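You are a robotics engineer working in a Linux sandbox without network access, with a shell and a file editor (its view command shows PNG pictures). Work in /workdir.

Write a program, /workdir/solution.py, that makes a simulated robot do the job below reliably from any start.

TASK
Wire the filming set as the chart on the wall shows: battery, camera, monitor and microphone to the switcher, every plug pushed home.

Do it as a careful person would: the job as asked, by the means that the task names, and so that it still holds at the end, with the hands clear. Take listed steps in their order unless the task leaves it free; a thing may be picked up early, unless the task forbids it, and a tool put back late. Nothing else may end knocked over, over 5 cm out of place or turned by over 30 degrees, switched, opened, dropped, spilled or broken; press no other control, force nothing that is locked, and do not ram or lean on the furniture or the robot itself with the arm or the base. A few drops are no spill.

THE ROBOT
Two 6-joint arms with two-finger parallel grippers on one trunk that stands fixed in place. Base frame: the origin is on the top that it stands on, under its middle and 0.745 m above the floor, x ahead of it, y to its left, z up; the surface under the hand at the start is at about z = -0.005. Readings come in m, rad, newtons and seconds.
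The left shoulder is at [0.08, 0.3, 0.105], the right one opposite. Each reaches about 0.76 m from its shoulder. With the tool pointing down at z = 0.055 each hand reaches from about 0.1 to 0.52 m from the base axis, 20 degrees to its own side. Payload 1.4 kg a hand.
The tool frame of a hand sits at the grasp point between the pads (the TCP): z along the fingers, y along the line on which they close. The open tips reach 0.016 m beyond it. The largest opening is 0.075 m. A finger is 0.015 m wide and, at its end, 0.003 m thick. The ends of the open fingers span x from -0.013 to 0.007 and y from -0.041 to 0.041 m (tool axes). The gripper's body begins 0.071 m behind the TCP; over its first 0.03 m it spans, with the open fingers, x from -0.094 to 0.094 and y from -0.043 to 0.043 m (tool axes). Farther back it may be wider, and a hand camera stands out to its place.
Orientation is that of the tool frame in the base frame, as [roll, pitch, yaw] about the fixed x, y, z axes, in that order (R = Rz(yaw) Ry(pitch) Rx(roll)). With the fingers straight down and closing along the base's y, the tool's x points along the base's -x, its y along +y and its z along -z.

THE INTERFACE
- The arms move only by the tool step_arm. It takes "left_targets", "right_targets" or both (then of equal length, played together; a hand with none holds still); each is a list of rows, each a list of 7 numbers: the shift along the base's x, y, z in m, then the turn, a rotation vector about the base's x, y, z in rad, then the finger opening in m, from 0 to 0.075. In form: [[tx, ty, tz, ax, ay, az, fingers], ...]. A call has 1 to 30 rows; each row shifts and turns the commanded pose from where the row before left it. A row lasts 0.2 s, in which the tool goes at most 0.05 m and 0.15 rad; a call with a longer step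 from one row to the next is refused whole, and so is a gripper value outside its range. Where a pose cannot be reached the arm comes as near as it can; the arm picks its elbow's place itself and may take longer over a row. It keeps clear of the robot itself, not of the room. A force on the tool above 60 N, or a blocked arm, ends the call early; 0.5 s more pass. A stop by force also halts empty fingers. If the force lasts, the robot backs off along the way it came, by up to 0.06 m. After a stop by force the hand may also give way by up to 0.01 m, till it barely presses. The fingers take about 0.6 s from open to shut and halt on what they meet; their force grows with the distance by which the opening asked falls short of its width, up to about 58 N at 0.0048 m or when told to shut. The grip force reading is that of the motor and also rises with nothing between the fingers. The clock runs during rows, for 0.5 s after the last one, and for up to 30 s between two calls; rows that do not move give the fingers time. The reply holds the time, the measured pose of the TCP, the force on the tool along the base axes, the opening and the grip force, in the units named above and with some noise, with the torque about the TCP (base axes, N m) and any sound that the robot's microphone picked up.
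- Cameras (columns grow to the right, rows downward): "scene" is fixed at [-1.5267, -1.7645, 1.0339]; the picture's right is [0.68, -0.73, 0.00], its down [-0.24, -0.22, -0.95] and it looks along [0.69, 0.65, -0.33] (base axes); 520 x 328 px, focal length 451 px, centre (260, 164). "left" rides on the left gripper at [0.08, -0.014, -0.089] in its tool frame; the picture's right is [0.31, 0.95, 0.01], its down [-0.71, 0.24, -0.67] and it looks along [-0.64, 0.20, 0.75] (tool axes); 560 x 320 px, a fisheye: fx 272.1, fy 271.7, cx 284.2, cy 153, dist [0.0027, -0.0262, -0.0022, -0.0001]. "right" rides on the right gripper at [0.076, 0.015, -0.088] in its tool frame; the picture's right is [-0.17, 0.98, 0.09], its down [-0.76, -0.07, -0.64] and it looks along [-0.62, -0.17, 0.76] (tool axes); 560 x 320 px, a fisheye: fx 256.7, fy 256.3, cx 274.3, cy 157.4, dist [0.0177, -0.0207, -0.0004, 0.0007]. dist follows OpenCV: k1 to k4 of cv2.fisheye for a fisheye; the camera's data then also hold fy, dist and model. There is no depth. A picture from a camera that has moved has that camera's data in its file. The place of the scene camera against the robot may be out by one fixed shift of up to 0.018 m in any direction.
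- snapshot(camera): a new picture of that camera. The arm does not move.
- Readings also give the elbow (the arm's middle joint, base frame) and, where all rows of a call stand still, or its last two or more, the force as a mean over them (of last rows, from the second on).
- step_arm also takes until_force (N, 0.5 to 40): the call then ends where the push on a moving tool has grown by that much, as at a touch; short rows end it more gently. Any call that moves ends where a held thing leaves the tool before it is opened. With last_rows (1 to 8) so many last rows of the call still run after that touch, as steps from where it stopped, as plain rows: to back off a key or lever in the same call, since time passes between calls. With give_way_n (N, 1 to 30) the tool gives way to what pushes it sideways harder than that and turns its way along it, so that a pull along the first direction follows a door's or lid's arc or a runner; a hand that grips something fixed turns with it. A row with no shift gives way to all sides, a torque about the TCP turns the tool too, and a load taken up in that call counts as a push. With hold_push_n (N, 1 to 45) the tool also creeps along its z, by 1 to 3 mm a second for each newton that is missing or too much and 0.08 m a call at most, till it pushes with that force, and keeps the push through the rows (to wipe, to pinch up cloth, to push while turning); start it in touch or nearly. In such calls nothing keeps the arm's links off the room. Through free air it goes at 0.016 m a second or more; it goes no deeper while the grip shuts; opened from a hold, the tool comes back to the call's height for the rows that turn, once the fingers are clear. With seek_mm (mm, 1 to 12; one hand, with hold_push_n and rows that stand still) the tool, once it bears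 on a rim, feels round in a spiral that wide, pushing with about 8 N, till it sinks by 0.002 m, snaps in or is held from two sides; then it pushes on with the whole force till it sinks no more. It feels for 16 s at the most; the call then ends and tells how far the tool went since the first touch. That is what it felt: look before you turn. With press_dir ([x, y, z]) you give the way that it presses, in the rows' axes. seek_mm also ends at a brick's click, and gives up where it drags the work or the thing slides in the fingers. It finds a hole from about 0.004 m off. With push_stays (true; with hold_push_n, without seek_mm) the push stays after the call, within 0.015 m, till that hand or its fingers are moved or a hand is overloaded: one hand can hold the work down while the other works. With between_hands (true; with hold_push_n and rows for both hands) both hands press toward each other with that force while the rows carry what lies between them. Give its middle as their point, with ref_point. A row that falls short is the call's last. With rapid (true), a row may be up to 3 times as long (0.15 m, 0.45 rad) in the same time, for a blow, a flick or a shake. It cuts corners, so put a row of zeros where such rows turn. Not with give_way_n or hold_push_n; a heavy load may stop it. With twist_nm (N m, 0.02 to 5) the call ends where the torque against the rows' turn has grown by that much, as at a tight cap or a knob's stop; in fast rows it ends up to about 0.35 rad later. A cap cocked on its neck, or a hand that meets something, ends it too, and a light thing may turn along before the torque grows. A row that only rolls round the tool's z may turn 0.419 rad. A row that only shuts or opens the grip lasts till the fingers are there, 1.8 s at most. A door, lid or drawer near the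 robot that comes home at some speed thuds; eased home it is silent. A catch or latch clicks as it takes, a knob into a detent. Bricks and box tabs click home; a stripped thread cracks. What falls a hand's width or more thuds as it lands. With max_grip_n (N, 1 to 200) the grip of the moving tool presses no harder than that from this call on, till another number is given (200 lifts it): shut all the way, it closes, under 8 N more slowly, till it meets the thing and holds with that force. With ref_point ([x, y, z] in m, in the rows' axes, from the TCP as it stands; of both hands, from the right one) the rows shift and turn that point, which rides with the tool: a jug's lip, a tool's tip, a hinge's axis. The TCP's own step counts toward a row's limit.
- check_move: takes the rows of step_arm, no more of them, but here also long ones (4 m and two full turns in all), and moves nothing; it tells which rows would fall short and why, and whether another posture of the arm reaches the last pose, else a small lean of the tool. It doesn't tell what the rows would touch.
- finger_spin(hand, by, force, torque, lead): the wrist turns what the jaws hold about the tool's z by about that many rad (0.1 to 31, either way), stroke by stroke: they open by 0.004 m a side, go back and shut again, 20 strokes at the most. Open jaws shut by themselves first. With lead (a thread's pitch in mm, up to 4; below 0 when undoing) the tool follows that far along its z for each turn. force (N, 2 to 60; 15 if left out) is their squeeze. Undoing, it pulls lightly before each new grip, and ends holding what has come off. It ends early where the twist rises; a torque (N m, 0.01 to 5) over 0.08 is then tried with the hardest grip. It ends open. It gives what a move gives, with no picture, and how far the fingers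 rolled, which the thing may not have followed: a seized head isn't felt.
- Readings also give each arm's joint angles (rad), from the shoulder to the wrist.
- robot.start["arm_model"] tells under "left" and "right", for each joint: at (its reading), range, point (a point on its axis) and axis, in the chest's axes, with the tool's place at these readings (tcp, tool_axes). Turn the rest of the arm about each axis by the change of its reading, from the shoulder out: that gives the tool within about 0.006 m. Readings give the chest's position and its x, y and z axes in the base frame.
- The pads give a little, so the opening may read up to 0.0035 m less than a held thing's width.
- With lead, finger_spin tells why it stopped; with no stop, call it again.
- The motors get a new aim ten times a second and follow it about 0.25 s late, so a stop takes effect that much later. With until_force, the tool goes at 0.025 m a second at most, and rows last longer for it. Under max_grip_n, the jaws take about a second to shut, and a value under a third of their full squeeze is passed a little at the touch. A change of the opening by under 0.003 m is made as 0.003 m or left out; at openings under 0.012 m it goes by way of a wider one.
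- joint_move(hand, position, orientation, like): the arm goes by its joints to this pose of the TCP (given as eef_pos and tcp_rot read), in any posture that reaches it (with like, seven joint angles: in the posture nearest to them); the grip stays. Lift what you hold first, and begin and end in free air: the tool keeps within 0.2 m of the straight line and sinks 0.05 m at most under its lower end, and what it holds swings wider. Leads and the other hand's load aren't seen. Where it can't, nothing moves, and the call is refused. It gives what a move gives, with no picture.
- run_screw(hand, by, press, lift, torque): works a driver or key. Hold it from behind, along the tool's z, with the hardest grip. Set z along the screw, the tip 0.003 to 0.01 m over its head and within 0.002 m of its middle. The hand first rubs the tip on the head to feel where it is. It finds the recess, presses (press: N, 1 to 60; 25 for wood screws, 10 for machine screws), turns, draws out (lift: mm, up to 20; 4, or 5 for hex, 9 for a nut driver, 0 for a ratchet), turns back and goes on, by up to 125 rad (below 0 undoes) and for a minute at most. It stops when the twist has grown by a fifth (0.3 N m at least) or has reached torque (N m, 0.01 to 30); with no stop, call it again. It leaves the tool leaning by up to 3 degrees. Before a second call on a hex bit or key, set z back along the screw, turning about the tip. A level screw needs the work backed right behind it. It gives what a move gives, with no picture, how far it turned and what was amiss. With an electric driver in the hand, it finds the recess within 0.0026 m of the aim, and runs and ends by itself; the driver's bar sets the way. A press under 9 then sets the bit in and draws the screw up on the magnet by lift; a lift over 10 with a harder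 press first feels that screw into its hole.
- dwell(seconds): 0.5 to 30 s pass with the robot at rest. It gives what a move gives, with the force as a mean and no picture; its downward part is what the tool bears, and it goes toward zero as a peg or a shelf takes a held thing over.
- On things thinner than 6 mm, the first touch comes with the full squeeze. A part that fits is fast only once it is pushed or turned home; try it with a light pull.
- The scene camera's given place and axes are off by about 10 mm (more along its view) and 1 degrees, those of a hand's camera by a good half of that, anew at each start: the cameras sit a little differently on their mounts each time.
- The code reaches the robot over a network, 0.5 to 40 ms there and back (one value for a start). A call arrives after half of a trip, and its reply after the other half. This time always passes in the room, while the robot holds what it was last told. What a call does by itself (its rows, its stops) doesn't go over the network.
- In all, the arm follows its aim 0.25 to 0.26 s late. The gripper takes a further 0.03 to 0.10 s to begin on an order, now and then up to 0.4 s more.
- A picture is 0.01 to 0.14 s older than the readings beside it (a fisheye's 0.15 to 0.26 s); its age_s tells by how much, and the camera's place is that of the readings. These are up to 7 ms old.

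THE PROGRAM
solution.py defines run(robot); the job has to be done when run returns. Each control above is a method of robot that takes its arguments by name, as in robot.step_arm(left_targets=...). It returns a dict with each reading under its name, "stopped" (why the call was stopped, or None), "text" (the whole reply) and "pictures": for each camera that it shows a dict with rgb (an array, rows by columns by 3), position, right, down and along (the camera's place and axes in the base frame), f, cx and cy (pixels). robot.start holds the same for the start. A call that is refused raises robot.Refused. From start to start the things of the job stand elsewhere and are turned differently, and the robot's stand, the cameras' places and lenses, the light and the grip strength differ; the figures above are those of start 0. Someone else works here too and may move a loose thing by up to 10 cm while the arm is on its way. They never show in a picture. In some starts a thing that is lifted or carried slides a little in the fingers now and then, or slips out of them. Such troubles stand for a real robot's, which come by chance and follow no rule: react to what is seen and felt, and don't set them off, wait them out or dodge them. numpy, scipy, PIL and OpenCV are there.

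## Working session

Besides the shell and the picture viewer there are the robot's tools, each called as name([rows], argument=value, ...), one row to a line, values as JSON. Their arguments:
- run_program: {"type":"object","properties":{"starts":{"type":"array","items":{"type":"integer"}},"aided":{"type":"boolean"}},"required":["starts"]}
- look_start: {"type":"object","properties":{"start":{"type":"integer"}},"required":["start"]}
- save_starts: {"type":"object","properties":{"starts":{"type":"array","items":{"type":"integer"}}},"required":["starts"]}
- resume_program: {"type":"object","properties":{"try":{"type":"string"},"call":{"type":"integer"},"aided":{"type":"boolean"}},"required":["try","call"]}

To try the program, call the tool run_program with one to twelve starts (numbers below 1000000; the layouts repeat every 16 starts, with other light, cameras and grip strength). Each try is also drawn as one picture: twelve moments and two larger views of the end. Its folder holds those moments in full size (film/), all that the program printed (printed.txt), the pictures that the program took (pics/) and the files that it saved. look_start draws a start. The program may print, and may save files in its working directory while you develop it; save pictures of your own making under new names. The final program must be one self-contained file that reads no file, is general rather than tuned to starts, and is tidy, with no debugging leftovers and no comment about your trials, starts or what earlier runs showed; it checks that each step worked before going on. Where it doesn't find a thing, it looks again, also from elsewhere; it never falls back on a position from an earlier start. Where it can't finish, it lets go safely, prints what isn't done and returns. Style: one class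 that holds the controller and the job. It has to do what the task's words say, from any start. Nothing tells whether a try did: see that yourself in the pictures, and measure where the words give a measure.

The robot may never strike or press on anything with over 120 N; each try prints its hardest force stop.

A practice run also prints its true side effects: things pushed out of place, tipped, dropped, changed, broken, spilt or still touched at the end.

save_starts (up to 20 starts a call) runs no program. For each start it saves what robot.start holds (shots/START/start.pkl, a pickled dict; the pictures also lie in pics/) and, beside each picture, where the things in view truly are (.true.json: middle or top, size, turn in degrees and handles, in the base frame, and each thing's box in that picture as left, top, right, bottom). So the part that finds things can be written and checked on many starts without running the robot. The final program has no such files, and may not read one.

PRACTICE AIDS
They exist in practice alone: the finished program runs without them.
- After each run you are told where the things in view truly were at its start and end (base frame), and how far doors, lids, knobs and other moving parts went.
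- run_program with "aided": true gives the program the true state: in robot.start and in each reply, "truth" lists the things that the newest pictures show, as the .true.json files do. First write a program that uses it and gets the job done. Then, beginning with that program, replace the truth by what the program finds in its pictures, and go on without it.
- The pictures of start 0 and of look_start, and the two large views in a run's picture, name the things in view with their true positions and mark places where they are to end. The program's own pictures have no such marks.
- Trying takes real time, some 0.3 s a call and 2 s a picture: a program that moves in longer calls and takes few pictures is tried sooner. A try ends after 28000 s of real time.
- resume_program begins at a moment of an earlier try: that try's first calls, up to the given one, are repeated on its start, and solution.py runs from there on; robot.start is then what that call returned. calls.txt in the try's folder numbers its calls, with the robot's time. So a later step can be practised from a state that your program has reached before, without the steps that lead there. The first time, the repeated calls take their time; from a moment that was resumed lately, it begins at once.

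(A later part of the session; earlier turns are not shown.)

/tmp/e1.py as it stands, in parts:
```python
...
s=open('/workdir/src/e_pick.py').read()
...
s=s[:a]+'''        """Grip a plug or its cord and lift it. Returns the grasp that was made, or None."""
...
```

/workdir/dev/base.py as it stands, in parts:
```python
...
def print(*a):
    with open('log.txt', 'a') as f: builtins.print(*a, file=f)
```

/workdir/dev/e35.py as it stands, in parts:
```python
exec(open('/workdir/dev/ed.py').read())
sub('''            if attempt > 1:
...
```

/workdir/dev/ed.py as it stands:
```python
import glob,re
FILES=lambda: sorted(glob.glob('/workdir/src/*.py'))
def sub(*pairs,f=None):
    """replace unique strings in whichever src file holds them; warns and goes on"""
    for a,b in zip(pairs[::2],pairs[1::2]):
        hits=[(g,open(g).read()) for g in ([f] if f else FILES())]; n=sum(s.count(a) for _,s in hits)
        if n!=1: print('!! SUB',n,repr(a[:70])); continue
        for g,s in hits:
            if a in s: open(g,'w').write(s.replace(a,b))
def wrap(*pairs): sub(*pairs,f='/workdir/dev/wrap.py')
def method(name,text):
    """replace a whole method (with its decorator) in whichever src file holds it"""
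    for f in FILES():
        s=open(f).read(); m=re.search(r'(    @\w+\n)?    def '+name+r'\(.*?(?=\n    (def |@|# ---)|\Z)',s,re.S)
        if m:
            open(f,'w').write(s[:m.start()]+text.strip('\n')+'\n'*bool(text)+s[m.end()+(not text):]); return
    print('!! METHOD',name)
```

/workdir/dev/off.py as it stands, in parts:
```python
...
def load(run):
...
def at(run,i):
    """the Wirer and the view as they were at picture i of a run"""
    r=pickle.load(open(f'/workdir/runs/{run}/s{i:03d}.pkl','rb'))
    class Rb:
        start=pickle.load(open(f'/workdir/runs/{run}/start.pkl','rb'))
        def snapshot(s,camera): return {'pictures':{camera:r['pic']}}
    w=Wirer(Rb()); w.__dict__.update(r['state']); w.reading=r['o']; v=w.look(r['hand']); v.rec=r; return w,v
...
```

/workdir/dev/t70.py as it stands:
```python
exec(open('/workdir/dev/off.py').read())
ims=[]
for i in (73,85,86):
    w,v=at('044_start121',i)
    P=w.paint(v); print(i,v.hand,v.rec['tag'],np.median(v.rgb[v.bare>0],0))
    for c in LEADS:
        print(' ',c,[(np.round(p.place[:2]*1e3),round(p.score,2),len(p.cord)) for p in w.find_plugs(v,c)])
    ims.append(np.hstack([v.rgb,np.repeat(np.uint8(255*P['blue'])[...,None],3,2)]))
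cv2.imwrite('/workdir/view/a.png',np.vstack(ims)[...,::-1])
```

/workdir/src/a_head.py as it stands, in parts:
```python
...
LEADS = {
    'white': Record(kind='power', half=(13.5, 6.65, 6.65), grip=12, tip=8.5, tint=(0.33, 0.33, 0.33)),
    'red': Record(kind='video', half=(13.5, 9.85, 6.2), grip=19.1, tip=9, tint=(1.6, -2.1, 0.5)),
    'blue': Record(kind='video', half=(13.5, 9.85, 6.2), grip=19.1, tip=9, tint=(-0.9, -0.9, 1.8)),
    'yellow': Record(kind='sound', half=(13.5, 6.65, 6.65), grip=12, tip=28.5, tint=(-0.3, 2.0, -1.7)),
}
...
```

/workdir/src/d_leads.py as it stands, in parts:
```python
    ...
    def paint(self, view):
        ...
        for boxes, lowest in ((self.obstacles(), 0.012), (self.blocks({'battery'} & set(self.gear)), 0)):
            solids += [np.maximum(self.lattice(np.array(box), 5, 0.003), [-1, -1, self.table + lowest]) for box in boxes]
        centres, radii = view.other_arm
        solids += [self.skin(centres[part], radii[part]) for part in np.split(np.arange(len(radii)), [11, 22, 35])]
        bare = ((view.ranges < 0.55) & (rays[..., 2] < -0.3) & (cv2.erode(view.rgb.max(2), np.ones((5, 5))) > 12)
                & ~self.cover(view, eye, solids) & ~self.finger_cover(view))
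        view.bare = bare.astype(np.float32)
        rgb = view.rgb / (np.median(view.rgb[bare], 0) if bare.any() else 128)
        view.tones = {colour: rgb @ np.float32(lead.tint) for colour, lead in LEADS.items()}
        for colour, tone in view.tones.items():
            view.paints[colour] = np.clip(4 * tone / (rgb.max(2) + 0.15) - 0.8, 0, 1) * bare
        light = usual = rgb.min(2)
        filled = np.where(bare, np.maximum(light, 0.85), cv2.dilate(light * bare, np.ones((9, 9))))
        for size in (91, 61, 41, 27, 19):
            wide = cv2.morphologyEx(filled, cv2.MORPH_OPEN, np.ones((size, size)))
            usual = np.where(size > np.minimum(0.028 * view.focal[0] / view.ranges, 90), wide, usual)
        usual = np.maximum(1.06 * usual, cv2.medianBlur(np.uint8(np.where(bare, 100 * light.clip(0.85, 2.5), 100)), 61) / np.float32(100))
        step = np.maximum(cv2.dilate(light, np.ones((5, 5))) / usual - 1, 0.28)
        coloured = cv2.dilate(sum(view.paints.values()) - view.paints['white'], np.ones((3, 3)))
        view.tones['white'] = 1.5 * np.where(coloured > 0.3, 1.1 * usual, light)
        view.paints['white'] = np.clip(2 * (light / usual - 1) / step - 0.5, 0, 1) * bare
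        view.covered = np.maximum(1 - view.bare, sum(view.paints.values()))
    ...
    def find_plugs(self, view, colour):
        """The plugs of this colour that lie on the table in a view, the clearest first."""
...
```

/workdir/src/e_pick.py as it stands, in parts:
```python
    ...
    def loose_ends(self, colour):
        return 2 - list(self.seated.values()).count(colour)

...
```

```bash
cd /workdir; sed -n 43,269p src/e_pick.py
```

```text
    def clutter(self, views, colour, spots, opening):
        """How much of other leads lies where the fingers would close at these spots (x, y, yaw), from 0 to 1."""
        sweep = grid(np.linspace(-0.009, 0.012, 7), np.linspace(-1, 1, 17) * (opening / 2 + 0.004), [0.003, 0.008])
        points = np.c_[spots[:, :2], np.full(len(spots), self.table)][:, None] + sweep @ turn(-spots[:, 2:] * UP)
        covered, seen = 0, 1.0
        for view in views:
            pixels, weights = self.project(view, self.eye(view), points), length(points - self.eye(view)[0]) ** -3
            covered = covered + weights * self.sample(self.other_leads(view, colour), pixels)
            seen = seen + weights * self.sample(view.bare, pixels).clip(0)
        return np.sort(covered / seen)[:, -8:].mean(1).clip(0, 1)

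    def cord_gap(self, toes, frames, opening):
        """How far the wired cords stay from the fingers in these poses, and from between them."""
        x, y, z = np.moveaxis((self.loops - toes[..., None, :]) @ frames, -1, 0)
        return np.max([x, z, 0.6 * z - 0.8 * (x - FINGERTIP[3, 0]), np.abs(y) - opening / 2 - 0.002 + 0.18 * z], 0).min(-1, initial=1)

    def space(self, hand, toes, frames, opening):
        return np.minimum(self.room(hand, toes, frames, opening), self.cord_gap(toes, frames, opening))

    def ways_out(self, grasp):
        """The low steps, shortest first, after which a grasped plug can be lifted without hooking a wired cord."""
        colour, (x, y, yaw, behind) = grasp.plug.colour, grasp.spot
        tip = grasp.plug.place[:2] + ahead(grasp.plug.place[2])[:2] * (LEADS[colour].half[0] + LEADS[colour].tip) / 1000
        stub = np.linspace([x, y, 0], [*tip, 0], 12)
        if behind > 0.125 or self.apart(stub, self.loops).min() > 0.012:
            return np.zeros((1, 3))
        steps = -np.multiply.outer(np.arange(0.01, 0.165, 0.01), ahead(yaw + np.array([0, 0.3, -0.3, 0.6, -0.6, 0.9, -0.9])))
        toes = grasp.toe + steps + 0.005 * UP
        good = np.minimum.accumulate(self.space(grasp.hand, toes, grasp.frame, grasp.width)) > 0.001
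        if tether := self.tether(colour, behind):
            good &= length(toes - tether[0]) < max(tether[1], length(grasp.toe - tether[0]))
        return steps[good & (self.apart(stub + steps[:, :, None], self.loops).min(-1) > 0.018)]

    def width(self, colour):
        return 2 * LEADS[colour].half[1] * self.scale / 1000

    def grasps(self, views, plug, hand, ways, spots, margin=0.005):
        """The grasps that a hand can make in these ways (turn, tilt) at these spots on a plug or its cord; the best first."""
        found = []
        for spot in spots:
            yaws, tilts, on_cord = spot[2] + ways[:, 0], ways[:, 1], bool(spot[3])
            toes = np.r_[spot[:2], self.table] - 0.003 * ahead(spot[2]) + (GRIP_POINT[0] + 0.003) * ahead(yaws)
            frames, width = attitude(yaws, tilts), 0.005 if on_cord else self.width(plug.colour)
            hovers = toes + 0.055 * UP - 0.03 * tilts[:, None] * ahead(yaws), attitude(yaws, 0.6 * tilts)
            for slack in (0.018, 0.009):
                opening = width + slack + 0.016 * abs(np.sin(ways[0, 0]))
                room = np.minimum(self.room(hand, toes, frames, opening), self.room(hand, *hovers, opening))
                if room.max() > margin:
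                    clutter = np.maximum(self.clutter(views, plug.colour, np.c_[toes[:, :2], yaws], opening),
                                         np.clip(0.8 - 100 * self.cord_gap(toes, frames, opening), 0, 1.2))
                    costs = (20 * np.maximum(clutter - 0.25, 0) + 0.004 / np.maximum(room, 1e-4) + 0.004 / slack
                             + 0.05 * np.abs(np.sin(ways[:, 0])) / slack + on_cord + 10 * spot[3])
                    found += [Record(plug=plug, hand=hand, way=ways[i], toe=toes[i], frame=frames[i], opening=opening, width=width,
                                     hover=(hovers[0][i], hovers[1][i]), on_cord=on_cord, spot=spot, clutter=clutter[i], cost=costs[i])
                              for i in np.flatnonzero(room > margin)]
        return sorted(found, key=lambda grasp: grasp.cost)

    def hover(self, grasp, views):
        """Look at a planned grasp from close by, and follow the lead if it has moved. Returns the grasp to make, or None."""
        hand, ways = grasp.hand, grasp.way + grid([0, -0.15, 0.15, -0.3, 0.3], [0])
        for attempt in range(3):
            self.grip[hand], plug = grasp.opening, grasp.plug
            if not self.travel(hand, *grasp.hover, still=2):
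                return None
            view = self.look(hand)
            self.close_views = self.close_views[-2:] + [view]
            self.find_loops(views + [view])
            if grasp.on_cord:
                spots = self.find_spots(view, plug.colour, grasp.spot)
            else:
                plug = min(self.find_plugs(view, plug.colour), key=lambda other: length((other.place - grasp.spot)[:2]), default=None)
                spots = [plug.place] if plug and length((plug.place - grasp.spot)[:2]) < 0.12 else []
            if not len(spots) and not attempt:
                grasp.hover = grasp.hover[0] - 0.04 * self.eye(view)[1][:, 2], grasp.hover[1]
                continue
            options = [option for option in self.grasps([view], plug, hand, ways, spots, 0.001)
                       if option.clutter < max(0.5, 1.5 * grasp.clutter)]
            if not options:
                return None
            planned, grasp = grasp, min(options, key=lambda option: option.cost + 20 * length(option.toe - grasp.toe))
            if length(grasp.toe - planned.toe) < 0.015 and length(turn_between(grasp.frame, planned.frame)) < 0.3:
                break
        return grasp

    def touch_down(self, hand, toe, frame):
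        """Lower the fingers on to the table, and tell whether they got that far."""
        for force in (4, 7):
            if self.pose(hand)[0][2] > toe[2] + 0.004:
                self.shift(hand, toe - 0.012 * UP, frame, step=0.003, until_force=force)
        return self.pose(hand)[0][2] < toe[2] + 0.009

    def take(self, grasp, views):
        """Grip a plug or its cord and lift it. Returns the grasp that was made, or None."""
        hand, colour = grasp.hand, grasp.plug.colour
        self.park(OTHER[hand])
        if not (grasp := self.hover(grasp, views)):
            return None
        self.close_views = []
        toe, frame = self.pose(hand)
        sight, self.grip[hand] = grasp.toe - toe - frame @ self.eye_on_hand(hand)[0], grasp.opening
        if not (self.settle(hand, grasp.toe + 0.018 * UP, grasp.frame, 0.001, 3) and self.touch_down(hand, grasp.toe, grasp.frame)):
            return self.let_go(hand)
        higher = min(self.pose(hand)[0][2] - self.table, 0.005)  # then the plug lies nearer along the line of sight
        self.shift(hand, grasp.toe + sight * higher / sight[2] + 0.0015 * UP * (not grasp.on_cord), grasp.frame, still=1)
        least, most = (0.0004, 0.016) if grasp.on_cord else (0.009, grasp.width + 0.0015 + 0.003 * grasp.plug.rolled)
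        if not least < self.fingers(hand, 0) < most:
            return self.let_go(hand)
        toe, frame = self.pose(hand)
        self.held = Record(colour=colour, width=grasp.width, tilt=grasp.way[1], roll=0.0, seat=np.zeros(6),
                           tether=self.tether(colour, grasp.spot[3]))
        for step in self.ways_out(grasp)[:1]:
            if step.any() and self.shift(hand, toe + 0.005 * UP, frame) and self.shift(hand, toe + step + 0.007 * UP, frame):
                toe = toe + step
        self.shift(hand, toe + 0.06 * UP, frame)
        return grasp if self.holds(hand) else self.let_go(hand)

    def holds(self, hand):
        return self.grip[hand] == 0 and self.reading[hand + '_opening'] > 0.0004

    def holds_square(self, hand, tolerance=0.0013):
        grip = LEADS[self.held.colour].grip * self.scale / 1000
        return self.holds(hand) and abs(self.reading[hand + '_opening'] - grip - 0.0003) < tolerance

    def let_go(self, hand, up=UP):
        """Open the fingers a little and lift them off what they held."""
        self.fingers(hand, min(WIDE, max(self.grip[hand], self.reading[hand + '_opening'] + 0.012)))
        toe, frame = self.pose(hand)
        self.shift(hand, toe + 0.03 * up - 0.02 * frame[:, 2], frame, step=0.012)

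    def loose_ends(self, colour):
        return 2 - list(self.seated.values()).count(colour)

    def anchor(self, colour):
        """Where a lead is plugged in already: the socket and the yaw of its plug; or None."""
        return next(((self.socket(*socket), self.gear[socket[0]][3])
                     for socket, seated in self.seated.items() if seated == colour), None)

    def tether(self, colour, behind=0.0):
        """The ball within which a lead that is held so far behind its plug doesn't pull at its other end."""
        anchor = self.anchor(colour)
        return anchor and (anchor[0] - 0.06 * ahead(anchor[1]), CORD_REACH - behind)

    def lay_down(self, hand, goals):
        """Take what the hand holds to the first of these goals that it can reach, so that its cord trails, and let it go."""
        for toe, frame, way in 2 * goals:
            run = np.clip((toe - self.pose(hand)[0]) @ way, 0, 0.06) * way
            free = self.space(hand, np.linspace(toe, toe + 0.015 * UP - run, 4), frame, self.held.width).min() > 0.005
            start = toe + 0.03 * UP - free * run
            start[2] += 0.025 * (self.apart(start, self.loops[self.loops[:, 2] > self.table + 0.015]) < 0.08)
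            if not self.holds(hand) or self.travel(hand, start, frame, 0.03, self.held.tether):
                break
        else:
            toe, frame = self.pose(hand)
            toes = np.r_[toe[:2], self.table] - np.outer([0, 0.03, 0.06], ahead(self.batten[3]))
            toe = toes[np.argmax(np.minimum(self.room(hand, toes, frame, 0.04), 0.02))]
        if self.holds(hand):
            if not self.shift(hand, toe + 0.012 * UP, frame, until_force=8):
                toe = np.r_[self.pose(hand)[0][:2], toe[2]]
            self.shift(hand, toe + 0.003 * UP, frame)
        self.let_go(hand)

    def resting_places(self, views, plug, socket, taut):
        """Where a plug could lie (x, y, yaw) to be picked up for a socket, and what each costs."""
        x, y, twist = grid(np.arange(0.17, 0.43, 0.03), np.arange(-0.46, 0.461, 0.02), [-0.5, 0, 0.5]).T
        points, anchor = np.c_[x, y, np.full(len(x), self.table)], self.anchor(plug.colour)
        # A cord that is pushed together keeps its kinks, so every place leaves it as far drawn out.
        if anchor:
            pull = points - anchor[0] + 0.12 * ahead(anchor[1])
            stake = self.tether(plug.colour)[0][:2]
            spans, now = length(points[:, :2] - stake), min(length(plug.place[:2] - stake) + taut, CORD_REACH + 0.015 * taut)
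            costs = np.where(spans < CORD_REACH, np.maximum(40 * (now - 0.025 - spans), 10 * (spans - now)).clip(0), np.inf)
        else:
            tail = plug.cord[:15][-1, :2] if len(plug.cord) else plug.place[:2]
            pull = points - np.r_[tail, self.table]
            shortening = min(length(plug.place[:2] - plug.far_end), 0.4) - 0.025 - length(points[:, :2] - plug.far_end)
            costs = np.maximum(15 * (0.2 - length(pull)), 40 * shortening).clip(0) + 2 * length(points[:, :2] - plug.place[:2])
        places = np.c_[x, y, bearing(pull) + twist]
        good = ((costs < 5) & (plug.side * np.sin(places[:, 2] - twist) > 0.25)
                & (np.abs((points - self.batten[:3]) @ ahead(self.batten[3] + np.pi / 2)) < BATTEN_HALF - 0.02))
        places, points, twist, costs, room = places[good], points[good], twist[good], costs[good], np.zeros(good.sum())
        if not good.any():
            return places, costs
        for hand, _, tilt in self.hands_for(socket, plug.colour):
            room = np.maximum(room, np.min([self.room(hand, points, attitude(places[:, 2] + stray, tilt), 0.04)
                                            for stray in (-0.35, 0.35, -twist)], 0))
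        costs += np.where(room > 0.01, 0.03 / np.maximum(room, 0.01), np.inf) + np.abs(twist) + 1
        costs += 4 * self.clutter(views, plug.colour, places, 0.06)
        costs += 80 * np.maximum(0.055 - self.apart(points - 0.02 * ahead(places[:, 2]), self.loops), 0)
        costs -= np.max([self.sample(view.bare, self.project(view, self.eye(view), points)) for view in views], 0)
        return places[np.isfinite(costs)], costs[np.isfinite(costs)]

    def coils(self, grasp, toes, yaws):
        """Whether the wrist would wind a loop into the cord by taking a grasp to these places and yaws of the plug."""
        bearings = [bearing(toe - self.foot(grasp.hand, None)) - grasp.way[0] for toe in (grasp.toe, toes)]
        turned = nearest(yaws, bearings[1]) - nearest(grasp.spot[2], bearings[0])
        lie = grasp.plug.side * np.pi / 2
        return np.abs(nearest(grasp.spot[2], lie) + turned - lie) > np.pi

    def destination(self, grasp, places, costs, roll=0.0):
        """The best of these resting places for a grasp: its cost, and a list of no or one goal for the hand."""
        if len(places) and grasp.plug.seen and grasp.spot[3] < 0.105:
            ways = ahead(places[:, 2])
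            toes = np.c_[places[:, :2], np.full(len(places), self.table + 0.012 * abs(roll))] - grasp.spot[3] * ways
            frames = turn(roll * ways) @ attitude(places[:, 2] + np.pi * round(grasp.way[0] / np.pi), grasp.way[1])
            good = (self.space(grasp.hand, toes, frames, 0.04) > 0.01) & ~self.coils(grasp, toes, places[:, 2])
            best = np.argmin(np.where(good, costs, np.inf))
            if good[best]:
                return costs[best], [(toes[best], frames[best], ways[best])]
        return np.inf, []

    def haul(self, grasp):
        """A goal for a grasp that drags its plug towards the open lane or out from under other cords; as for destination."""
        steps = np.multiply.outer([0.06, 0.1, 0.15, 0.2], ahead(np.arange(16) * np.pi / 8)).reshape(-1, 3)
        toes, off, behind = grasp.toe + steps, LANE - grasp.plug.place[0], grasp.spot[3]
        pulls = grasp.spot[:2] + steps[:, :2] - grasp.plug.place[:2]
        good = (self.space(grasp.hand, toes, grasp.frame, 0.04) > 0.012) & (length(pulls) > length(pulls - steps[:, :2]) + 0.025)
        if tether := self.tether(grasp.plug.colour, behind + 0.025):
            span = grasp.toe - 0.025 * ahead(grasp.spot[2]) - tether[0]  # the stiff cord leaves the fingers straight
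            good &= length(span + steps) < max(tether[1] * grasp.plug.seen, length(span))
        drags = pulls * np.maximum(1 - behind / length(pulls), 0)[:, None]
        wanted = max(off, 0.1) if off > 0.03 else min(off, -0.09)
        costs = np.where(good, np.abs(drags - [wanted, 0]) @ [20, 3], np.inf) + max(0, 4 - 40 * abs(off)) - 8 * behind
        costs += 40 * np.maximum(0.05 - self.apart(grasp.plug.place[:2] + drags, self.loops), 0)
        costs += 50 * np.maximum(0.1 - length(drags), 0)  # from a short drag the stiff cord springs back
        best = np.argmin(costs)
        return costs[best], [(toes[best], grasp.frame, steps[best] / length(steps[best]))] * int(good[best])
```

```bash
cd /workdir; cat src/h_job.py
```

```text
    # ---------------------------------------------------------------- the job

    def plug_shows(self, view, socket):
        """Whether a view shows the seated plug where its socket is thought to be."""
        self.paint(view)
        eye, way = self.eye(view), ahead(self.gear[socket[0]][3])
        line = self.socket(*socket) - np.outer([0.006, 0.012, 0.018, 0.024], way)
        flank = np.cross(line[0] - eye[0], way)
        lines = line + np.outer([-0.017, 0.017, -0.003, 0, 0.003], flank / length(flank))[:, None]
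        tones = self.sample(view.tones[self.seated[socket]], self.project(view, eye, lines)).min(1)
        return tones[2:].max() > tones[:2].max() + 0.4

    def watch(self, view):
        """Bring the places of the gear up to date from a view. Returns the names of the pieces that showed."""
        readings = {name: reading for name, place in self.gear.items() if (reading := self.track(view, name, place))}
        for name, (_, place) in readings.items():
            self.gear[name] = np.r_[place[:2], self.table + SOCKET_HEIGHT * self.scale, place[3]]
        return {*readings, *(name for name, _ in self.seated if all(self.plug_shows(view, socket) for socket in self.plugged(name)))}

    def look_for(self, names):
        """Look along the row, on their usual side first, till these pieces of gear are found. Returns the views."""
        views, row, names, self.astray = [], self.gear['switcher'], set(names), self.astray - set(names)
        for unusual, hand, (aside, yaw) in product((False, True), SIDE, SIDE_LOOKS[::-1 if 'switcher' in names else 1]):
            toe = row[:3] + heading(row[3]) @ [-0.15, SIDE[hand] * aside, 0.11]
            if (any((GEAR[name].side == -SIDE[hand]) == unusual for name in names)
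                    and (view := self.look_at(hand, toe, attitude(row[3] + SIDE[hand] * np.radians(yaw), 0.5)))):
                views.append(view)
                names -= set(filter(self.plugged, self.watch(view)))
                names -= set(names and self.discover([view], sorted(names)))
        return views

    def survey(self):
        """Find the gear, and calibrate the arms and their cameras on it. Returns the views; none without the switcher."""
        for hand in SIDE:
            self.grip[hand] = WIDE
            self.shift(hand, self.pose(hand)[0] + [-0.01, 0, 0.06], attitude(0.0, 0.25))
            self.shift(hand, *self.mirrored(hand, *SURVEY[0]), step=0.04)
        views = [self.look_from(hand, pose) for hand in SIDE for pose in SURVEY]
        self.toes = [(views[i * len(SURVEY)], self.find_toes(hand, views)) for i, hand in enumerate(SIDE)]
        self.discover(views, list(GEAR))
        for hand, pose in product(SIDE, LOOKOUTS):
            if 'switcher' not in self.gear:
                views.append(self.look_from(hand, pose))
                self.discover(views[-1:], ['switcher'])
        if 'switcher' not in self.gear:
            return []
        self.calibrate(views)
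        for name in GEAR:
            views += self.look_for({name} - set(self.gear))
        for hand, side in SIDE.items():
            near = sorted(self.gear, key=lambda name: -side * self.gear[name][1])
            for index, yaw, tilt, roll, up in CLOSE_UPS:
                place = self.gear[near[min(index, len(near) - 1)]]
                yaw = place[3] + side * np.radians(yaw)
                frame = attitude(yaw, np.radians(tilt), side * np.radians(roll))
                toes = place[:3] + up * UP - np.array([[0.07], [0.1], [0.13]]) * ahead(yaw)
                toes = toes[self.room(hand, toes, frame, WIDE) > 0.02]
                if len(toes) and (view := self.look_at(hand, toes[0], frame)):
                    views.append(view)
        self.calibrate(views)
        return views

    def find_links(self, views):
        """The pairs of sockets that the chart joins, looking at it from more places while a line can't be read."""
        chart = self.read_chart(views)
        for hand in SIDE:
            if len(set(chart.values())) < len(CHART_NAMES):
                views = views + [self.look_from(hand, pose) for pose in CHART_LOOKS]
                chart |= self.read_chart(views)
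        return [((name, GEAR[name].sockets[0][2]), ('switcher', label)) for name, label in chart.items() if name in self.gear]

    def open_links(self, links):
        """For each lead that isn't wired yet, the links that it may make."""
        found = {}
        for colour, lead in LEADS.items():
            for link in links:
                ends = {self.seated.get(socket) for socket in link}
                if (ends == {colour, None} or ends == {None} and colour not in self.seated.values()
                        and GEAR[link[0][0]].sockets[0][1] == lead.kind):
                    found.setdefault(colour, []).append(link)
        return found

    def moves(self, views, plug, socket):
        """What could be done with a loose plug: grasps that lead to its socket, to a better place, or out into the open."""
        moves, rests, places = [], self.resting_places(views, plug, socket, plug.rolled), [plug.place] * plug.seen
        for hand, roll, tilt in self.hands_for(socket, plug.colour):
            for grasp in self.grasps(views, plug, hand, grid([0, -0.15, 0.15], [tilt]), places)[:1]:
                grasp.kind, grasp.goals, grasp.way, grasp.roll = 'plug', [], grasp.way * [0, 1], roll
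                grasp.cost += 4 * self.coils(grasp, self.socket(*socket), self.gear[socket[0]][3]) + 3 * plug.rolled
                moves.append(grasp)
        for ways in (grid(*SQUARE_WAYS), grid(*ASKEW_WAYS)):
            grasps = [grasp for hand in SIDE for grasp in self.grasps(views, plug, hand, ways, [*places, *plug.cord[1::2]])]
            for grasp in {(grasp.hand, *grasp.way, np.ceil(grasp.spot[3] / 0.1)): grasp for grasp in grasps[::-1]}.values():
                for kind, (cost, goals) in (('lay', self.destination(grasp, *rests)), ('haul', self.haul(grasp))):
                    moves += [Record(**vars(grasp) | dict(kind=kind, goals=goals, cost=grasp.cost + cost + 1.5))] * len(goals)
            if any(move.kind != 'haul' for move in moves):
                break
        # A cord that seems to reach its socket too soon has been followed wrongly where it crosses itself.
        if (tether := self.tether(plug.colour)) and self.apart(tether[0], plug.cord[:18]) < 0.05:
            for move in moves:
                move.cost += 8 * move.on_cord
        return moves

    def choices(self, views, plugs, link):
        """The moves for a lead's loose plugs, each with its socket and what it costs."""
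        sockets, choices = sorted(link, key=lambda socket: self.socket(*socket)[1]), []
        lefts = [plug.place[1] + 0.15 * np.sin(plug.place[2]) for plug in plugs]
        for plug, other, left in zip(plugs, plugs[::-1], lefts):
            plug.far_end = np.vstack([plug.place, plug.cord])[-1, :2] if other is plug else other.place[:2]
            # The left end goes to the left socket, so that the stiff cord is never doubled back.
            end = int(left > (plug.far_end[1] if other is plug else np.mean(lefts)))
            end = 1 - end if sockets[end] in self.seated else end
            socket, plug.side = sockets[end], 2 * end - 1
            cost = 2 * length(self.socket(*socket)[:2] - plug.place[:2]) + 2 * (not self.backed(socket[0]))
            cost += 5 * (socket != link[0] and link[0] not in self.seated)
            folding = 25 * max(0.3 - length(self.socket(*socket)[:2] - plug.far_end), 0) * (other is not plug)
            for move in self.moves(views, plug, socket):
                ways_out = self.ways_out(move)
                move.cost += cost + folding * (move.kind == 'plug') + (15 * length(ways_out[0]) if len(ways_out) else 7)
                move.socket = socket
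                choices.append(move)
        # An end too near the robot to be picked up is hauled out while the other is still free, unless that draws it along.
        for plug in plugs:
            if plug.place[0] < LANE and {choice.kind for choice in choices if choice.plug is plug} == {'haul'}:
                for choice in choices:
                    drawn = length(self.socket(*choice.socket)[:2] - plug.place[:2]) > LEAD_LENGTH + 0.05
                    choice.cost += 10 * (choice.plug is not plug and not drawn)
        handy = any(choice.kind != 'haul' and choice.cost < 10 for choice in choices)
        for choice in choices:
            choice.cost += 6 * (handy and choice.kind == 'haul')
        return choices

    def drawback(self, views, plugs, colour, link):
        """What it costs to begin on a link with this lead while the others still lie about."""
        others = [plug for other in plugs if other != colour for plug in plugs[other]]
        if self.anchor(colour) or not others or not plugs[colour]:
            return 0
        middle = np.mean([plug.place[:2] for plug in plugs[colour]], 0)
        # Leads on top and near the gear go first, before others are dragged along or looped over them.
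        cost = 13 * any(self.buried(views, plug, others) for plug in plugs[colour])
        cost += 100 * (min((self.batten[:2] - middle) @ ahead(self.batten[3])[:2], 0.42) - DEPTH)
        cost += 80 * np.clip(0.05 - self.apart(np.array([plug.place for plug in others]), self.usual_loop(link)), 0, 0.025).sum()
        if twins := [plug.place[1] for plug in others if LEADS[plug.colour].kind == LEADS[colour].kind]:
            cost += 20 * max(0, (np.mean(twins) - middle[1]) * np.sign((self.socket(*link[0]) - self.socket(*link[1]))[1]))
        return cost

    def carry_out(self, choice, views):
        """Pick a plug up and take it to its socket or its new place."""
        hand, plug, grasp = choice.hand, choice.plug, self.take(choice, views)
        if not grasp or not choice.goals and self.plug_in(hand, choice.socket, choice.roll):
            return
        goals = choice.goals + [(grasp.toe, grasp.frame, ahead(grasp.spot[2]))]
        if LEADS[plug.colour].kind == 'video' and 0.01 < self.reading[hand + '_opening'] < 0.018 * self.scale:
            # A flat plug that is held on edge is drawn out and rolled on to its face, one way and next time the other.
            self.roll, rests = -self.roll, self.resting_places(views, plug, choice.socket, taut=True)
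            goals = sum((self.destination(choice, *rests, roll)[1] for roll in (self.roll, -self.roll, 0)), []) + goals
        self.lay_down(hand, goals)

    def check_seats(self):
        """After a plug was heard to pop out, try the seated ones till it is found; the other end of the last lead first."""
        for socket in sorted(self.seated, key=lambda socket: self.seated[socket] != self.held.colour):
            if self.pops > 0:
                self.astray.add(socket[0])
                self.pops -= self.press_home(socket)
        self.pops = 0

    def set_gear(self, views):
        """Put one piece of gear that doesn't stand square at the batten right. Tells whether there was one."""
        for name in GEAR:
            if name not in self.gear or self.tried[name] >= 3:
                continue
            place, sockets = self.gear[name], self.plugged(name)
            amiss = self.run_out(place) > 0.04 if sockets else not self.backed(name)
            if name not in HANDLES and not sockets and self.run_out(place) > 0.03:
                self.shove(name)
            elif name not in HANDLES and sockets and amiss:
                self.press_home(min(sockets, key=lambda socket: length(self.socket(*socket) - place[:3])))
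            elif name in HANDLES and amiss and (stands := self.stands(name, views)):
                self.straighten(stands[0])
            else:
                continue
            self.tried[name] += 1
            self.astray.add(name)
            return True
        return False

    def take_stock(self, leads, thorough):
        """Find the loose plugs, the wired cords, and gear that has been moved or that its cord may have dragged."""
        self.look_for(self.astray)
        self.astray, places = set(filter(self.plugged, self.gear)), dict(self.gear)
        plugs, views = self.search(leads, thorough)
        views += self.look_for(self.astray)[:2] + self.close_views
        if any(length((self.gear[name] - place) * [1, 1, 0, 0.1]) > 0.02 for name, place in places.items()):
            plugs, views = self.search(leads, thorough)
        self.find_loops(views)
        return plugs, views

    def advance(self, leads, thorough):
        """Look round and do the most promising thing for these leads. Tells whether there was any."""
        (plugs, views), choices = self.take_stock(leads, thorough), []
        while self.set_gear(views):
            views = self.close_views = []
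            plugs, views = self.take_stock(leads, thorough)
        for colour, link in ((colour, link) for colour in leads for link in leads[colour]):
            drawback = self.drawback(views, plugs, colour, link)
            for choice in self.choices(views, plugs[colour], link):
                key = len(self.seated), colour, choice.socket, choice.kind, choice.on_cord, choice.hand
                choice.keys = key[:4], key
                choice.cost += drawback + 1.25 * sum(self.tried[key] for key in choice.keys)
                choices.append(choice)
        if choices:
            choice = min(choices, key=lambda choice: choice.cost)
            self.tried.update(choice.keys)
            self.carry_out(choice, views)
            if choice.socket in self.stuck:
                self.press_home(choice.socket)
        self.check_seats()
        return bool(choices)

    def wire(self, links):
        """Work on till all links are made or nothing helps, finishing a lead before beginning the next."""
        fruitless, most, at_a_loss = 0, 0, False
        while (leads := self.open_links(links)) and fruitless < 20:
            begun = {colour: leads[colour] for colour in leads if self.anchor(colour)}
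            at_a_loss = not self.advance(begun if begun and fruitless < 10 else leads, at_a_loss or fruitless % 4 == 3)
            fruitless = 0 if len(self.seated) > most else fruitless + 1 + 2 * at_a_loss
            most = max(most, len(self.seated))
        for socket in list(self.stuck):
            self.press_home(socket)

    def run(self):
        links = []
        try:
            if views := self.survey():
                links = self.find_links(views)
                self.wire(links)
        except self.robot.Refused as refusal:
            print('The robot refused a call:', refusal)
        for hand in SIDE:
            if self.held and self.holds(hand):
                self.lay_down(hand, [])
            self.park(hand)
        wired = [link[0][0] for link in links if all(socket in self.seated and socket not in self.stuck for socket in link)]
        for name in CHART_NAMES:
            if name not in wired:
                print(f'Not done: the {name} is not wired to the switcher.')
```

```bash
cd /workdir/dev; cat > t72.py <<'E'
import glob,pickle,numpy as np,cv2
out=[]
for run in sorted(glob.glob('/workdir/runs/0[34]*')):
    n=0
    fs=sorted(glob.glob(run+'/s[0-9]*.pkl'))
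    for f in fs[24:]:
        try: r=pickle.load(open(f,'rb'))
        except Exception as e: continue
        rgb=cv2.GaussianBlur(np.asarray(r['pic']['rgb'],np.float32),(0,0),0.5); g=rgb.min(2)
        gl=(rgb.max(2)>250)&(cv2.morphologyEx(g,cv2.MORPH_BLACKHAT,np.ones((61,61)))>12)
        col=cv2.dilate(np.uint8((rgb.max(2)-g>110)&(rgb[...,2]>rgb[...,0])),np.ones((31,31)))>0
        k=(gl&col&(g>150)).sum()
        if k>150: out.append((run.split('/')[-1],int(f[-7:-4]),int(k))); n+=1
    if n: print(run.split('/')[-1],n,len(fs),end='; ')
pickle.dump(out,open('glare.pkl','wb')); print(len(out))
E
OMP_NUM_THREADS=1 timeout 560 python t72.py
```

```text
032_start27 1 106; 044_start121 61 197; 044_start65 7 131; 69
```

```bash
cd /workdir/dev; cat > e36.py <<'E'
exec(open('/workdir/dev/ed.py').read())
sub('''        view.tones = {colour: rgb @ np.float32(lead.tint) for colour, lead in LEADS.items()}
        for colour, tone in view.tones.items():
''','''        view.tones = {colour: rgb @ np.float32(lead.tint) for colour, lead in LEADS.items()}
        # Glare washes the colour out of a plug's top, which still stays darker than the table round it.
        washed = (view.rgb.max(2) > 250) & (cv2.morphologyEx(view.grey, cv2.MORPH_BLACKHAT, np.ones((61, 61))) > 12) & (view.grey > 140)
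        for colour, tone in view.tones.items():
            tone[washed] = np.maximum(tone, 0.7 * cv2.dilate(tone, np.ones((31, 31))))[washed]
''')
E
cat > t73.py <<'E'
import sys
exec(open('/workdir/dev/off.py').read())
res={}
for run,i,k in pickle.load(open('glare.pkl','rb')):
    w,v=at(run,i)
    T=[t for t in v.rec['truth'] or [] if 'plug' in t['name']]
    res[run,i]={c:[(tuple(int(x) for x in np.round(p.place[:2]*1e3)),int(np.degrees(p.place[2]))%360,round(float(p.score),2)) for p in w.find_plugs(v,c)] for c in LEADS if w.loose_ends(c)}
pickle.dump(res,open(sys.argv[1],'wb'))
E
export OMP_NUM_THREADS=1; time python t73.py /tmp/g0.pkl; python e36.py; python t73.py /tmp/g1.pkl; python - <<'E'
import pickle
a,b=(pickle.load(open(f'/tmp/g{i}.pkl','rb')) for i in (0,1))
for k in a:
    for c in a[k]:
        x,y=a[k][c],b[k][c]
        if len(x)!=len(y) or any(abs(p[2]-q[2])>0.03 or abs(p[0][0]-q[0][0])+abs(p[0][1]-q[0][1])>2 for p,q in zip(x,y)): print(k,c,x,'->',y)
E
python t70.py
```

```text
('044_start121', 24) blue [] -> [((264, -230), 263, 0.79), ((276, -92), 256, 0.68)]
('044_start121', 24) yellow [((144, -371), 259, 0.75)] -> [((144, -374), 257, 0.89)]
('044_start121', 30) blue [((272, -230), 271, 0.71)] -> []
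('044_start121', 30) yellow [((151, 55), 56, 0.9), ((144, 27), 82, 0.72)] -> [((154, 61), 51, 0.9), ((150, 33), 47, 0.81), ((163, -271), 262, 0.68)]
('044_start121', 31) blue [((274, -230), 262, 0.92)] -> [((274, -231), 260, 0.96)]
('044_start121', 31) yellow [((151, 55), 57, 0.91), ((143, 30), 88, 0.76)] -> [((153, 58), 51, 0.93), ((145, 28), 87, 0.75)]
('044_start121', 36) blue [((394, 181), 57, 0.9)] -> [((272, -235), 258, 0.96), ((394, 181), 57, 0.9)]
('044_start121', 36) yellow [((159, 53), 76, 0.87), ((146, -372), 260, 0.71)] -> [((148, -372), 258, 0.92), ((159, 53), 258, 0.86)]
('044_start121', 37) blue [((398, 184), 69, 0.89)] -> [((273, -237), 255, 0.9), ((398, 184), 69, 0.89)]
('044_start121', 38) blue [((265, -229), 264, 0.71)] -> [((273, -234), 258, 0.92)]
('044_start121', 38) yellow [((145, -372), 260, 0.96)] -> [((146, -373), 260, 1.01)]
('044_start121', 39) blue [((275, -231), 262, 0.94)] -> [((274, -231), 259, 0.97)]
('044_start121', 39) yellow [((153, 57), 57, 0.91)] -> [((155, 61), 52, 0.91), ((127, 3), 66, 0.56)]
('044_start121', 40) yellow [((153, 56), 56, 0.91), ((146, 13), 274, 0.71)] -> [((155, 59), 50, 0.91)]
('044_start121', 43) blue [((276, -227), 260, 0.8)] -> [((278, -227), 263, 0.86)]
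('044_start121', 44) red [((181, -67), 194, 0.9), ((266, 295), 63, 0.89), ((246, 259), 70, 0.58)] -> [((181, -67), 194, 0.9), ((264, 297), 40, 0.87), ((246, 259), 70, 0.58)]
('044_start121', 44) blue [((397, 185), 61, 0.9)] -> [((272, -236), 261, 0.92), ((397, 185), 61, 0.9)]
('044_start121', 44) yellow [((158, 53), 257, 0.86), ((148, -366), 264, 0.66)] -> [((148, -366), 262, 0.88), ((158, 53), 258, 0.86)]
('044_start121', 45) blue [((399, 184), 61, 0.9)] -> [((272, -237), 262, 0.92), ((399, 184), 61, 0.9)]
('044_start121', 46) blue [] -> [((262, -228), 258, 0.88)]
('044_start121', 46) yellow [((145, -371), 256, 0.87)] -> [((146, -374), 261, 0.99), ((154, -338), 262, 0.74)]
('044_start121', 59) blue [((393, 181), 58, 0.89)] -> [((272, -233), 262, 0.93), ((393, 181), 58, 0.89)]
('044_start121', 59) yellow [((158, 51), 76, 0.87), ((146, -372), 257, 0.71)] -> [((147, -374), 259, 0.93), ((159, 52), 250, 0.87)]
('044_start121', 60) blue [((398, 186), 63, 0.89)] -> [((267, -232), 264, 0.9), ((398, 186), 63, 0.89)]
('044_start121', 61) blue [] -> [((269, -232), 265, 0.9)]
('044_start121', 61) yellow [((145, -371), 259, 0.91)] -> [((145, -374), 259, 1.0), ((154, -343), 267, 0.72)]
('044_start121', 63) red [((265, 296), 65, 0.91), ((185, -66), 197, 0.85)] -> [((265, 296), 65, 0.91), ((186, -65), 191, 0.82)]
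('044_start121', 63) blue [] -> [((227, -338), 276, 0.87)]
('044_start121', 63) yellow [((158, 52), 88, 0.84), ((148, -366), 262, 0.8)] -> [((148, -366), 262, 0.95), ((157, 55), 91, 0.83)]
('044_start121', 65) blue [] -> [((226, -338), 277, 0.89)]
('044_start121', 65) yellow [((145, -372), 259, 0.89)] -> [((145, -373), 259, 0.99)]
('044_start121', 71) blue [((222, -342), 279, 0.79)] -> [((227, -335), 274, 0.9)]
('044_start121', 71) yellow [((150, 52), 54, 0.93), ((123, -4), 67, 0.58)] -> [((153, 55), 56, 0.91), ((123, -4), 66, 0.59)]
('044_start121', 72) blue [((228, -336), 273, 0.79)] -> [((227, -338), 274, 0.86)]
('044_start121', 74) blue [((339, 64), 226, 0.8)] -> [((339, 64), 51, 0.86)]
('044_start121', 75) blue [] -> [((226, -331), 284, 0.74)]
('044_start121', 75) yellow [((159, 53), 257, 0.86), ((146, -371), 265, 0.69)] -> [((148, -369), 259, 0.92), ((158, 53), 80, 0.85)]
('044_start121', 76) blue [((343, 62), 55, 0.83)] -> [((340, 59), 50, 0.77)]
('044_start121', 77) yellow [((145, -370), 259, 0.74)] -> [((146, -372), 258, 0.91)]
('044_start121', 83) blue [((226, -334), 274, 0.76)] -> [((226, -336), 273, 0.91)]
('044_start121', 83) yellow [((151, 56), 58, 0.91), ((144, 28), 74, 0.77)] -> [((153, 58), 52, 0.91), ((139, 29), 67, 0.77)]
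('044_start121', 85) blue [] -> [((228, -336), 274, 0.67)]
('044_start121', 85) yellow [((147, -372), 260, 0.88)] -> [((149, -366), 260, 0.88)]
('044_start121', 86) blue [] -> [((228, -337), 274, 0.73)]
('044_start121', 86) yellow [((148, -366), 263, 0.84)] -> [((149, -364), 262, 0.88)]
('044_start121', 87) red [((264, 296), 64, 0.89), ((186, -65), 188, 0.75)] -> [((264, 296), 64, 0.9), ((187, -65), 190, 0.77), ((254, 273), 212, 0.66)]
('044_start121', 87) blue [] -> [((225, -307), 293, 0.69)]
('044_start121', 87) yellow [((158, 55), 274, 0.78), ((148, -349), 262, 0.69)] -> [((159, 53), 268, 0.84), ((147, -371), 257, 0.82)]
('044_start121', 88) blue [((337, 59), 63, 0.87)] -> [((342, 64), 54, 0.86)]
('044_start121', 89) blue [((336, 55), 47, 0.58)] -> [((225, -337), 286, 0.75)]
('044_start121', 89) yellow [((145, -371), 258, 0.79)] -> [((145, -373), 251, 0.97)]
('044_start121', 95) blue [((223, -340), 276, 0.81)] -> [((227, -334), 276, 0.9)]
('044_start121', 95) yellow [((151, 52), 52, 0.9), ((144, 13), 269, 0.71)] -> [((153, 60), 54, 0.9), ((124, -2), 67, 0.6)]
('044_start121', 97) blue [] -> [((227, -331), 273, 0.66)]
('044_start121', 97) yellow [((147, -371), 260, 0.89)] -> [((148, -369), 261, 0.9)]
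('044_start121', 98) blue [] -> [((227, -337), 275, 0.77)]
('044_start121', 98) yellow [((146, -372), 259, 0.85)] -> [((145, -373), 260, 0.89)]
('044_start121', 99) blue [] -> [((228, -305), 280, 0.68)]
('044_start121', 99) yellow [((158, 52), 84, 0.84), ((147, -366), 258, 0.67)] -> [((148, -367), 259, 0.91), ((157, 52), 272, 0.73)]
('044_start121', 100) blue [((341, 59), 48, 0.77)] -> [((343, 65), 51, 0.84)]
('044_start121', 101) blue [((340, 59), 49, 0.74)] -> [((224, -338), 288, 0.77), ((341, 62), 44, 0.63)]
('044_start121', 101) yellow [((145, -372), 259, 0.8)] -> [((145, -373), 256, 0.97), ((151, -348), 254, 0.74)]
('044_start121', 107) blue [((224, -338), 272, 0.84)] -> [((226, -335), 275, 0.9)]
('044_start121', 107) yellow [((151, 56), 51, 0.92), ((138, 30), 66, 0.76), ((127, -9), 272, 0.55)] -> [((151, 54), 54, 0.92), ((143, 27), 95, 0.73), ((127, -9), 272, 0.54)]
('044_start121', 108) blue [((227, -336), 273, 0.71)] -> [((226, -336), 275, 0.78)]
('044_start121', 110) blue [] -> [((201, -382), 251, 0.75)]
('044_start121', 110) yellow [((148, -368), 262, 0.87), ((157, 53), 81, 0.86)] -> [((148, -367), 265, 0.96), ((157, 53), 81, 0.86)]
('044_start121', 112) blue [((338, 46), 76, 0.88)] -> [((337, 47), 77, 0.9), ((199, -374), 256, 0.66)]
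('044_start121', 112) yellow [((145, -369), 258, 0.69)] -> [((147, -370), 259, 0.89)]
('044_start121', 118) blue [((335, 42), 77, 0.72)] -> [((333, 33), 72, 0.6)]
('044_start121', 118) yellow [((151, 53), 57, 0.9)] -> [((152, 57), 57, 0.9), ((140, 20), 81, 0.72)]
('044_start121', 119) blue [] -> [((198, -379), 259, 0.85)]
('044_start121', 124) blue [((293, 321), 69, 0.88), ((277, 282), 67, 0.66)] -> [((293, 321), 69, 0.88), ((277, 282), 67, 0.66), ((223, -111), 62, 0.6)]
('044_start121', 124) yellow [((158, 52), 79, 0.86), ((146, -371), 264, 0.7)] -> [((148, -371), 257, 0.92), ((158, 52), 258, 0.86)]
('044_start121', 125) blue [((223, -113), 266, 0.76)] -> [((219, -125), 268, 0.83)]
('044_start121', 125) yellow [((153, 51), 54, 0.97)] -> [((154, 53), 59, 0.97)]
('044_start121', 145) red [((260, 312), 69, 0.89), ((182, -67), 194, 0.88)] -> [((182, -67), 194, 0.9), ((261, 313), 61, 0.88)]
('044_start121', 145) yellow [((158, 53), 78, 0.86)] -> [((158, 53), 261, 0.85), ((147, -369), 256, 0.8)]
('044_start121', 149) red [((232, 152), 86, 0.94), ((258, -279), 284, 0.77)] -> [((232, 152), 86, 0.94), ((258, -279), 287, 0.9)]
('044_start121', 149) yellow [((157, 53), 84, 0.82), ((147, -371), 261, 0.69)] -> [((148, -370), 259, 0.92), ((157, 54), 82, 0.85)]
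('044_start121', 150) red [] -> [((254, -267), 303, 0.76)]
('044_start121', 156) red [((225, 113), 84, 0.96)] -> [((225, 113), 81, 0.96), ((215, -170), 98, 0.65)]
('044_start121', 156) yellow [((159, 54), 267, 0.79), ((147, -371), 260, 0.67)] -> [((147, -370), 256, 0.92), ((159, 53), 90, 0.85)]
('044_start121', 165) yellow [((158, 55), 90, 0.85), ((147, -372), 271, 0.77)] -> [((147, -374), 274, 0.9), ((158, 56), 90, 0.83)]
('044_start121', 175) yellow [((157, 95), 118, 0.99), ((227, -337), 279, 0.85)] -> [((157, 95), 116, 0.99), ((225, -329), 274, 0.86), ((207, -261), 93, 0.66)]
('044_start121', 176) yellow [((158, 95), 127, 0.96)] -> [((157, 95), 121, 0.95), ((226, -221), 266, 0.7)]
('044_start121', 192) yellow [((263, -112), 48, 1.0)] -> [((264, -111), 48, 0.96)]
('044_start65', 61) blue [((289, -267), 298, 0.78)] -> [((289, -269), 306, 0.98)]
('044_start65', 62) blue [((288, -266), 294, 0.66)] -> [((288, -266), 293, 0.77)]
('044_start65', 63) blue [((285, -267), 309, 0.87)] -> [((285, -267), 311, 0.97)]
('044_start65', 65) blue [((284, -266), 306, 0.86)] -> [((284, -266), 307, 0.94)]
('044_start65', 81) white [] -> [((198, -128), 146, 0.62)]
('044_start65', 83) blue [((288, -229), 304, 0.89)] -> [((289, -232), 284, 0.85)]
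('044_start65', 83) yellow [((183, -334), 271, 0.82)] -> [((184, -350), 267, 0.87)]
73 right hover [170.54 177.01 184.36]
  white []
  red [(array([264., 295.]), np.float64(0.99), 30), (array([258., 261.]), np.float64(0.67), 0)]
  blue [(array([334.,  57.]), np.float64(0.7), 8)]
  yellow []
85 right hover [215.54 225.98 238.11]
  white []
  red []
  blue [(array([ 228., -336.]), np.float64(0.67), 4)]
  yellow [(array([ 149., -366.]), np.float64(0.88), 9)]
86 right hover [225.76 235.75 248.28]
  white []
  red []
  blue [(array([ 228., -337.]), np.float64(0.73), 5)]
  yellow [(array([ 149., -364.]), np.float64(0.88), 12)]
real	1m25.668s
user	1m22.524s
sys	0m2.931s
[ WARN:0@2.526] global loadsave.cpp:1063 imwrite_ Unsupported depth image for selected encoder is fallbacked to CV_8U.
```

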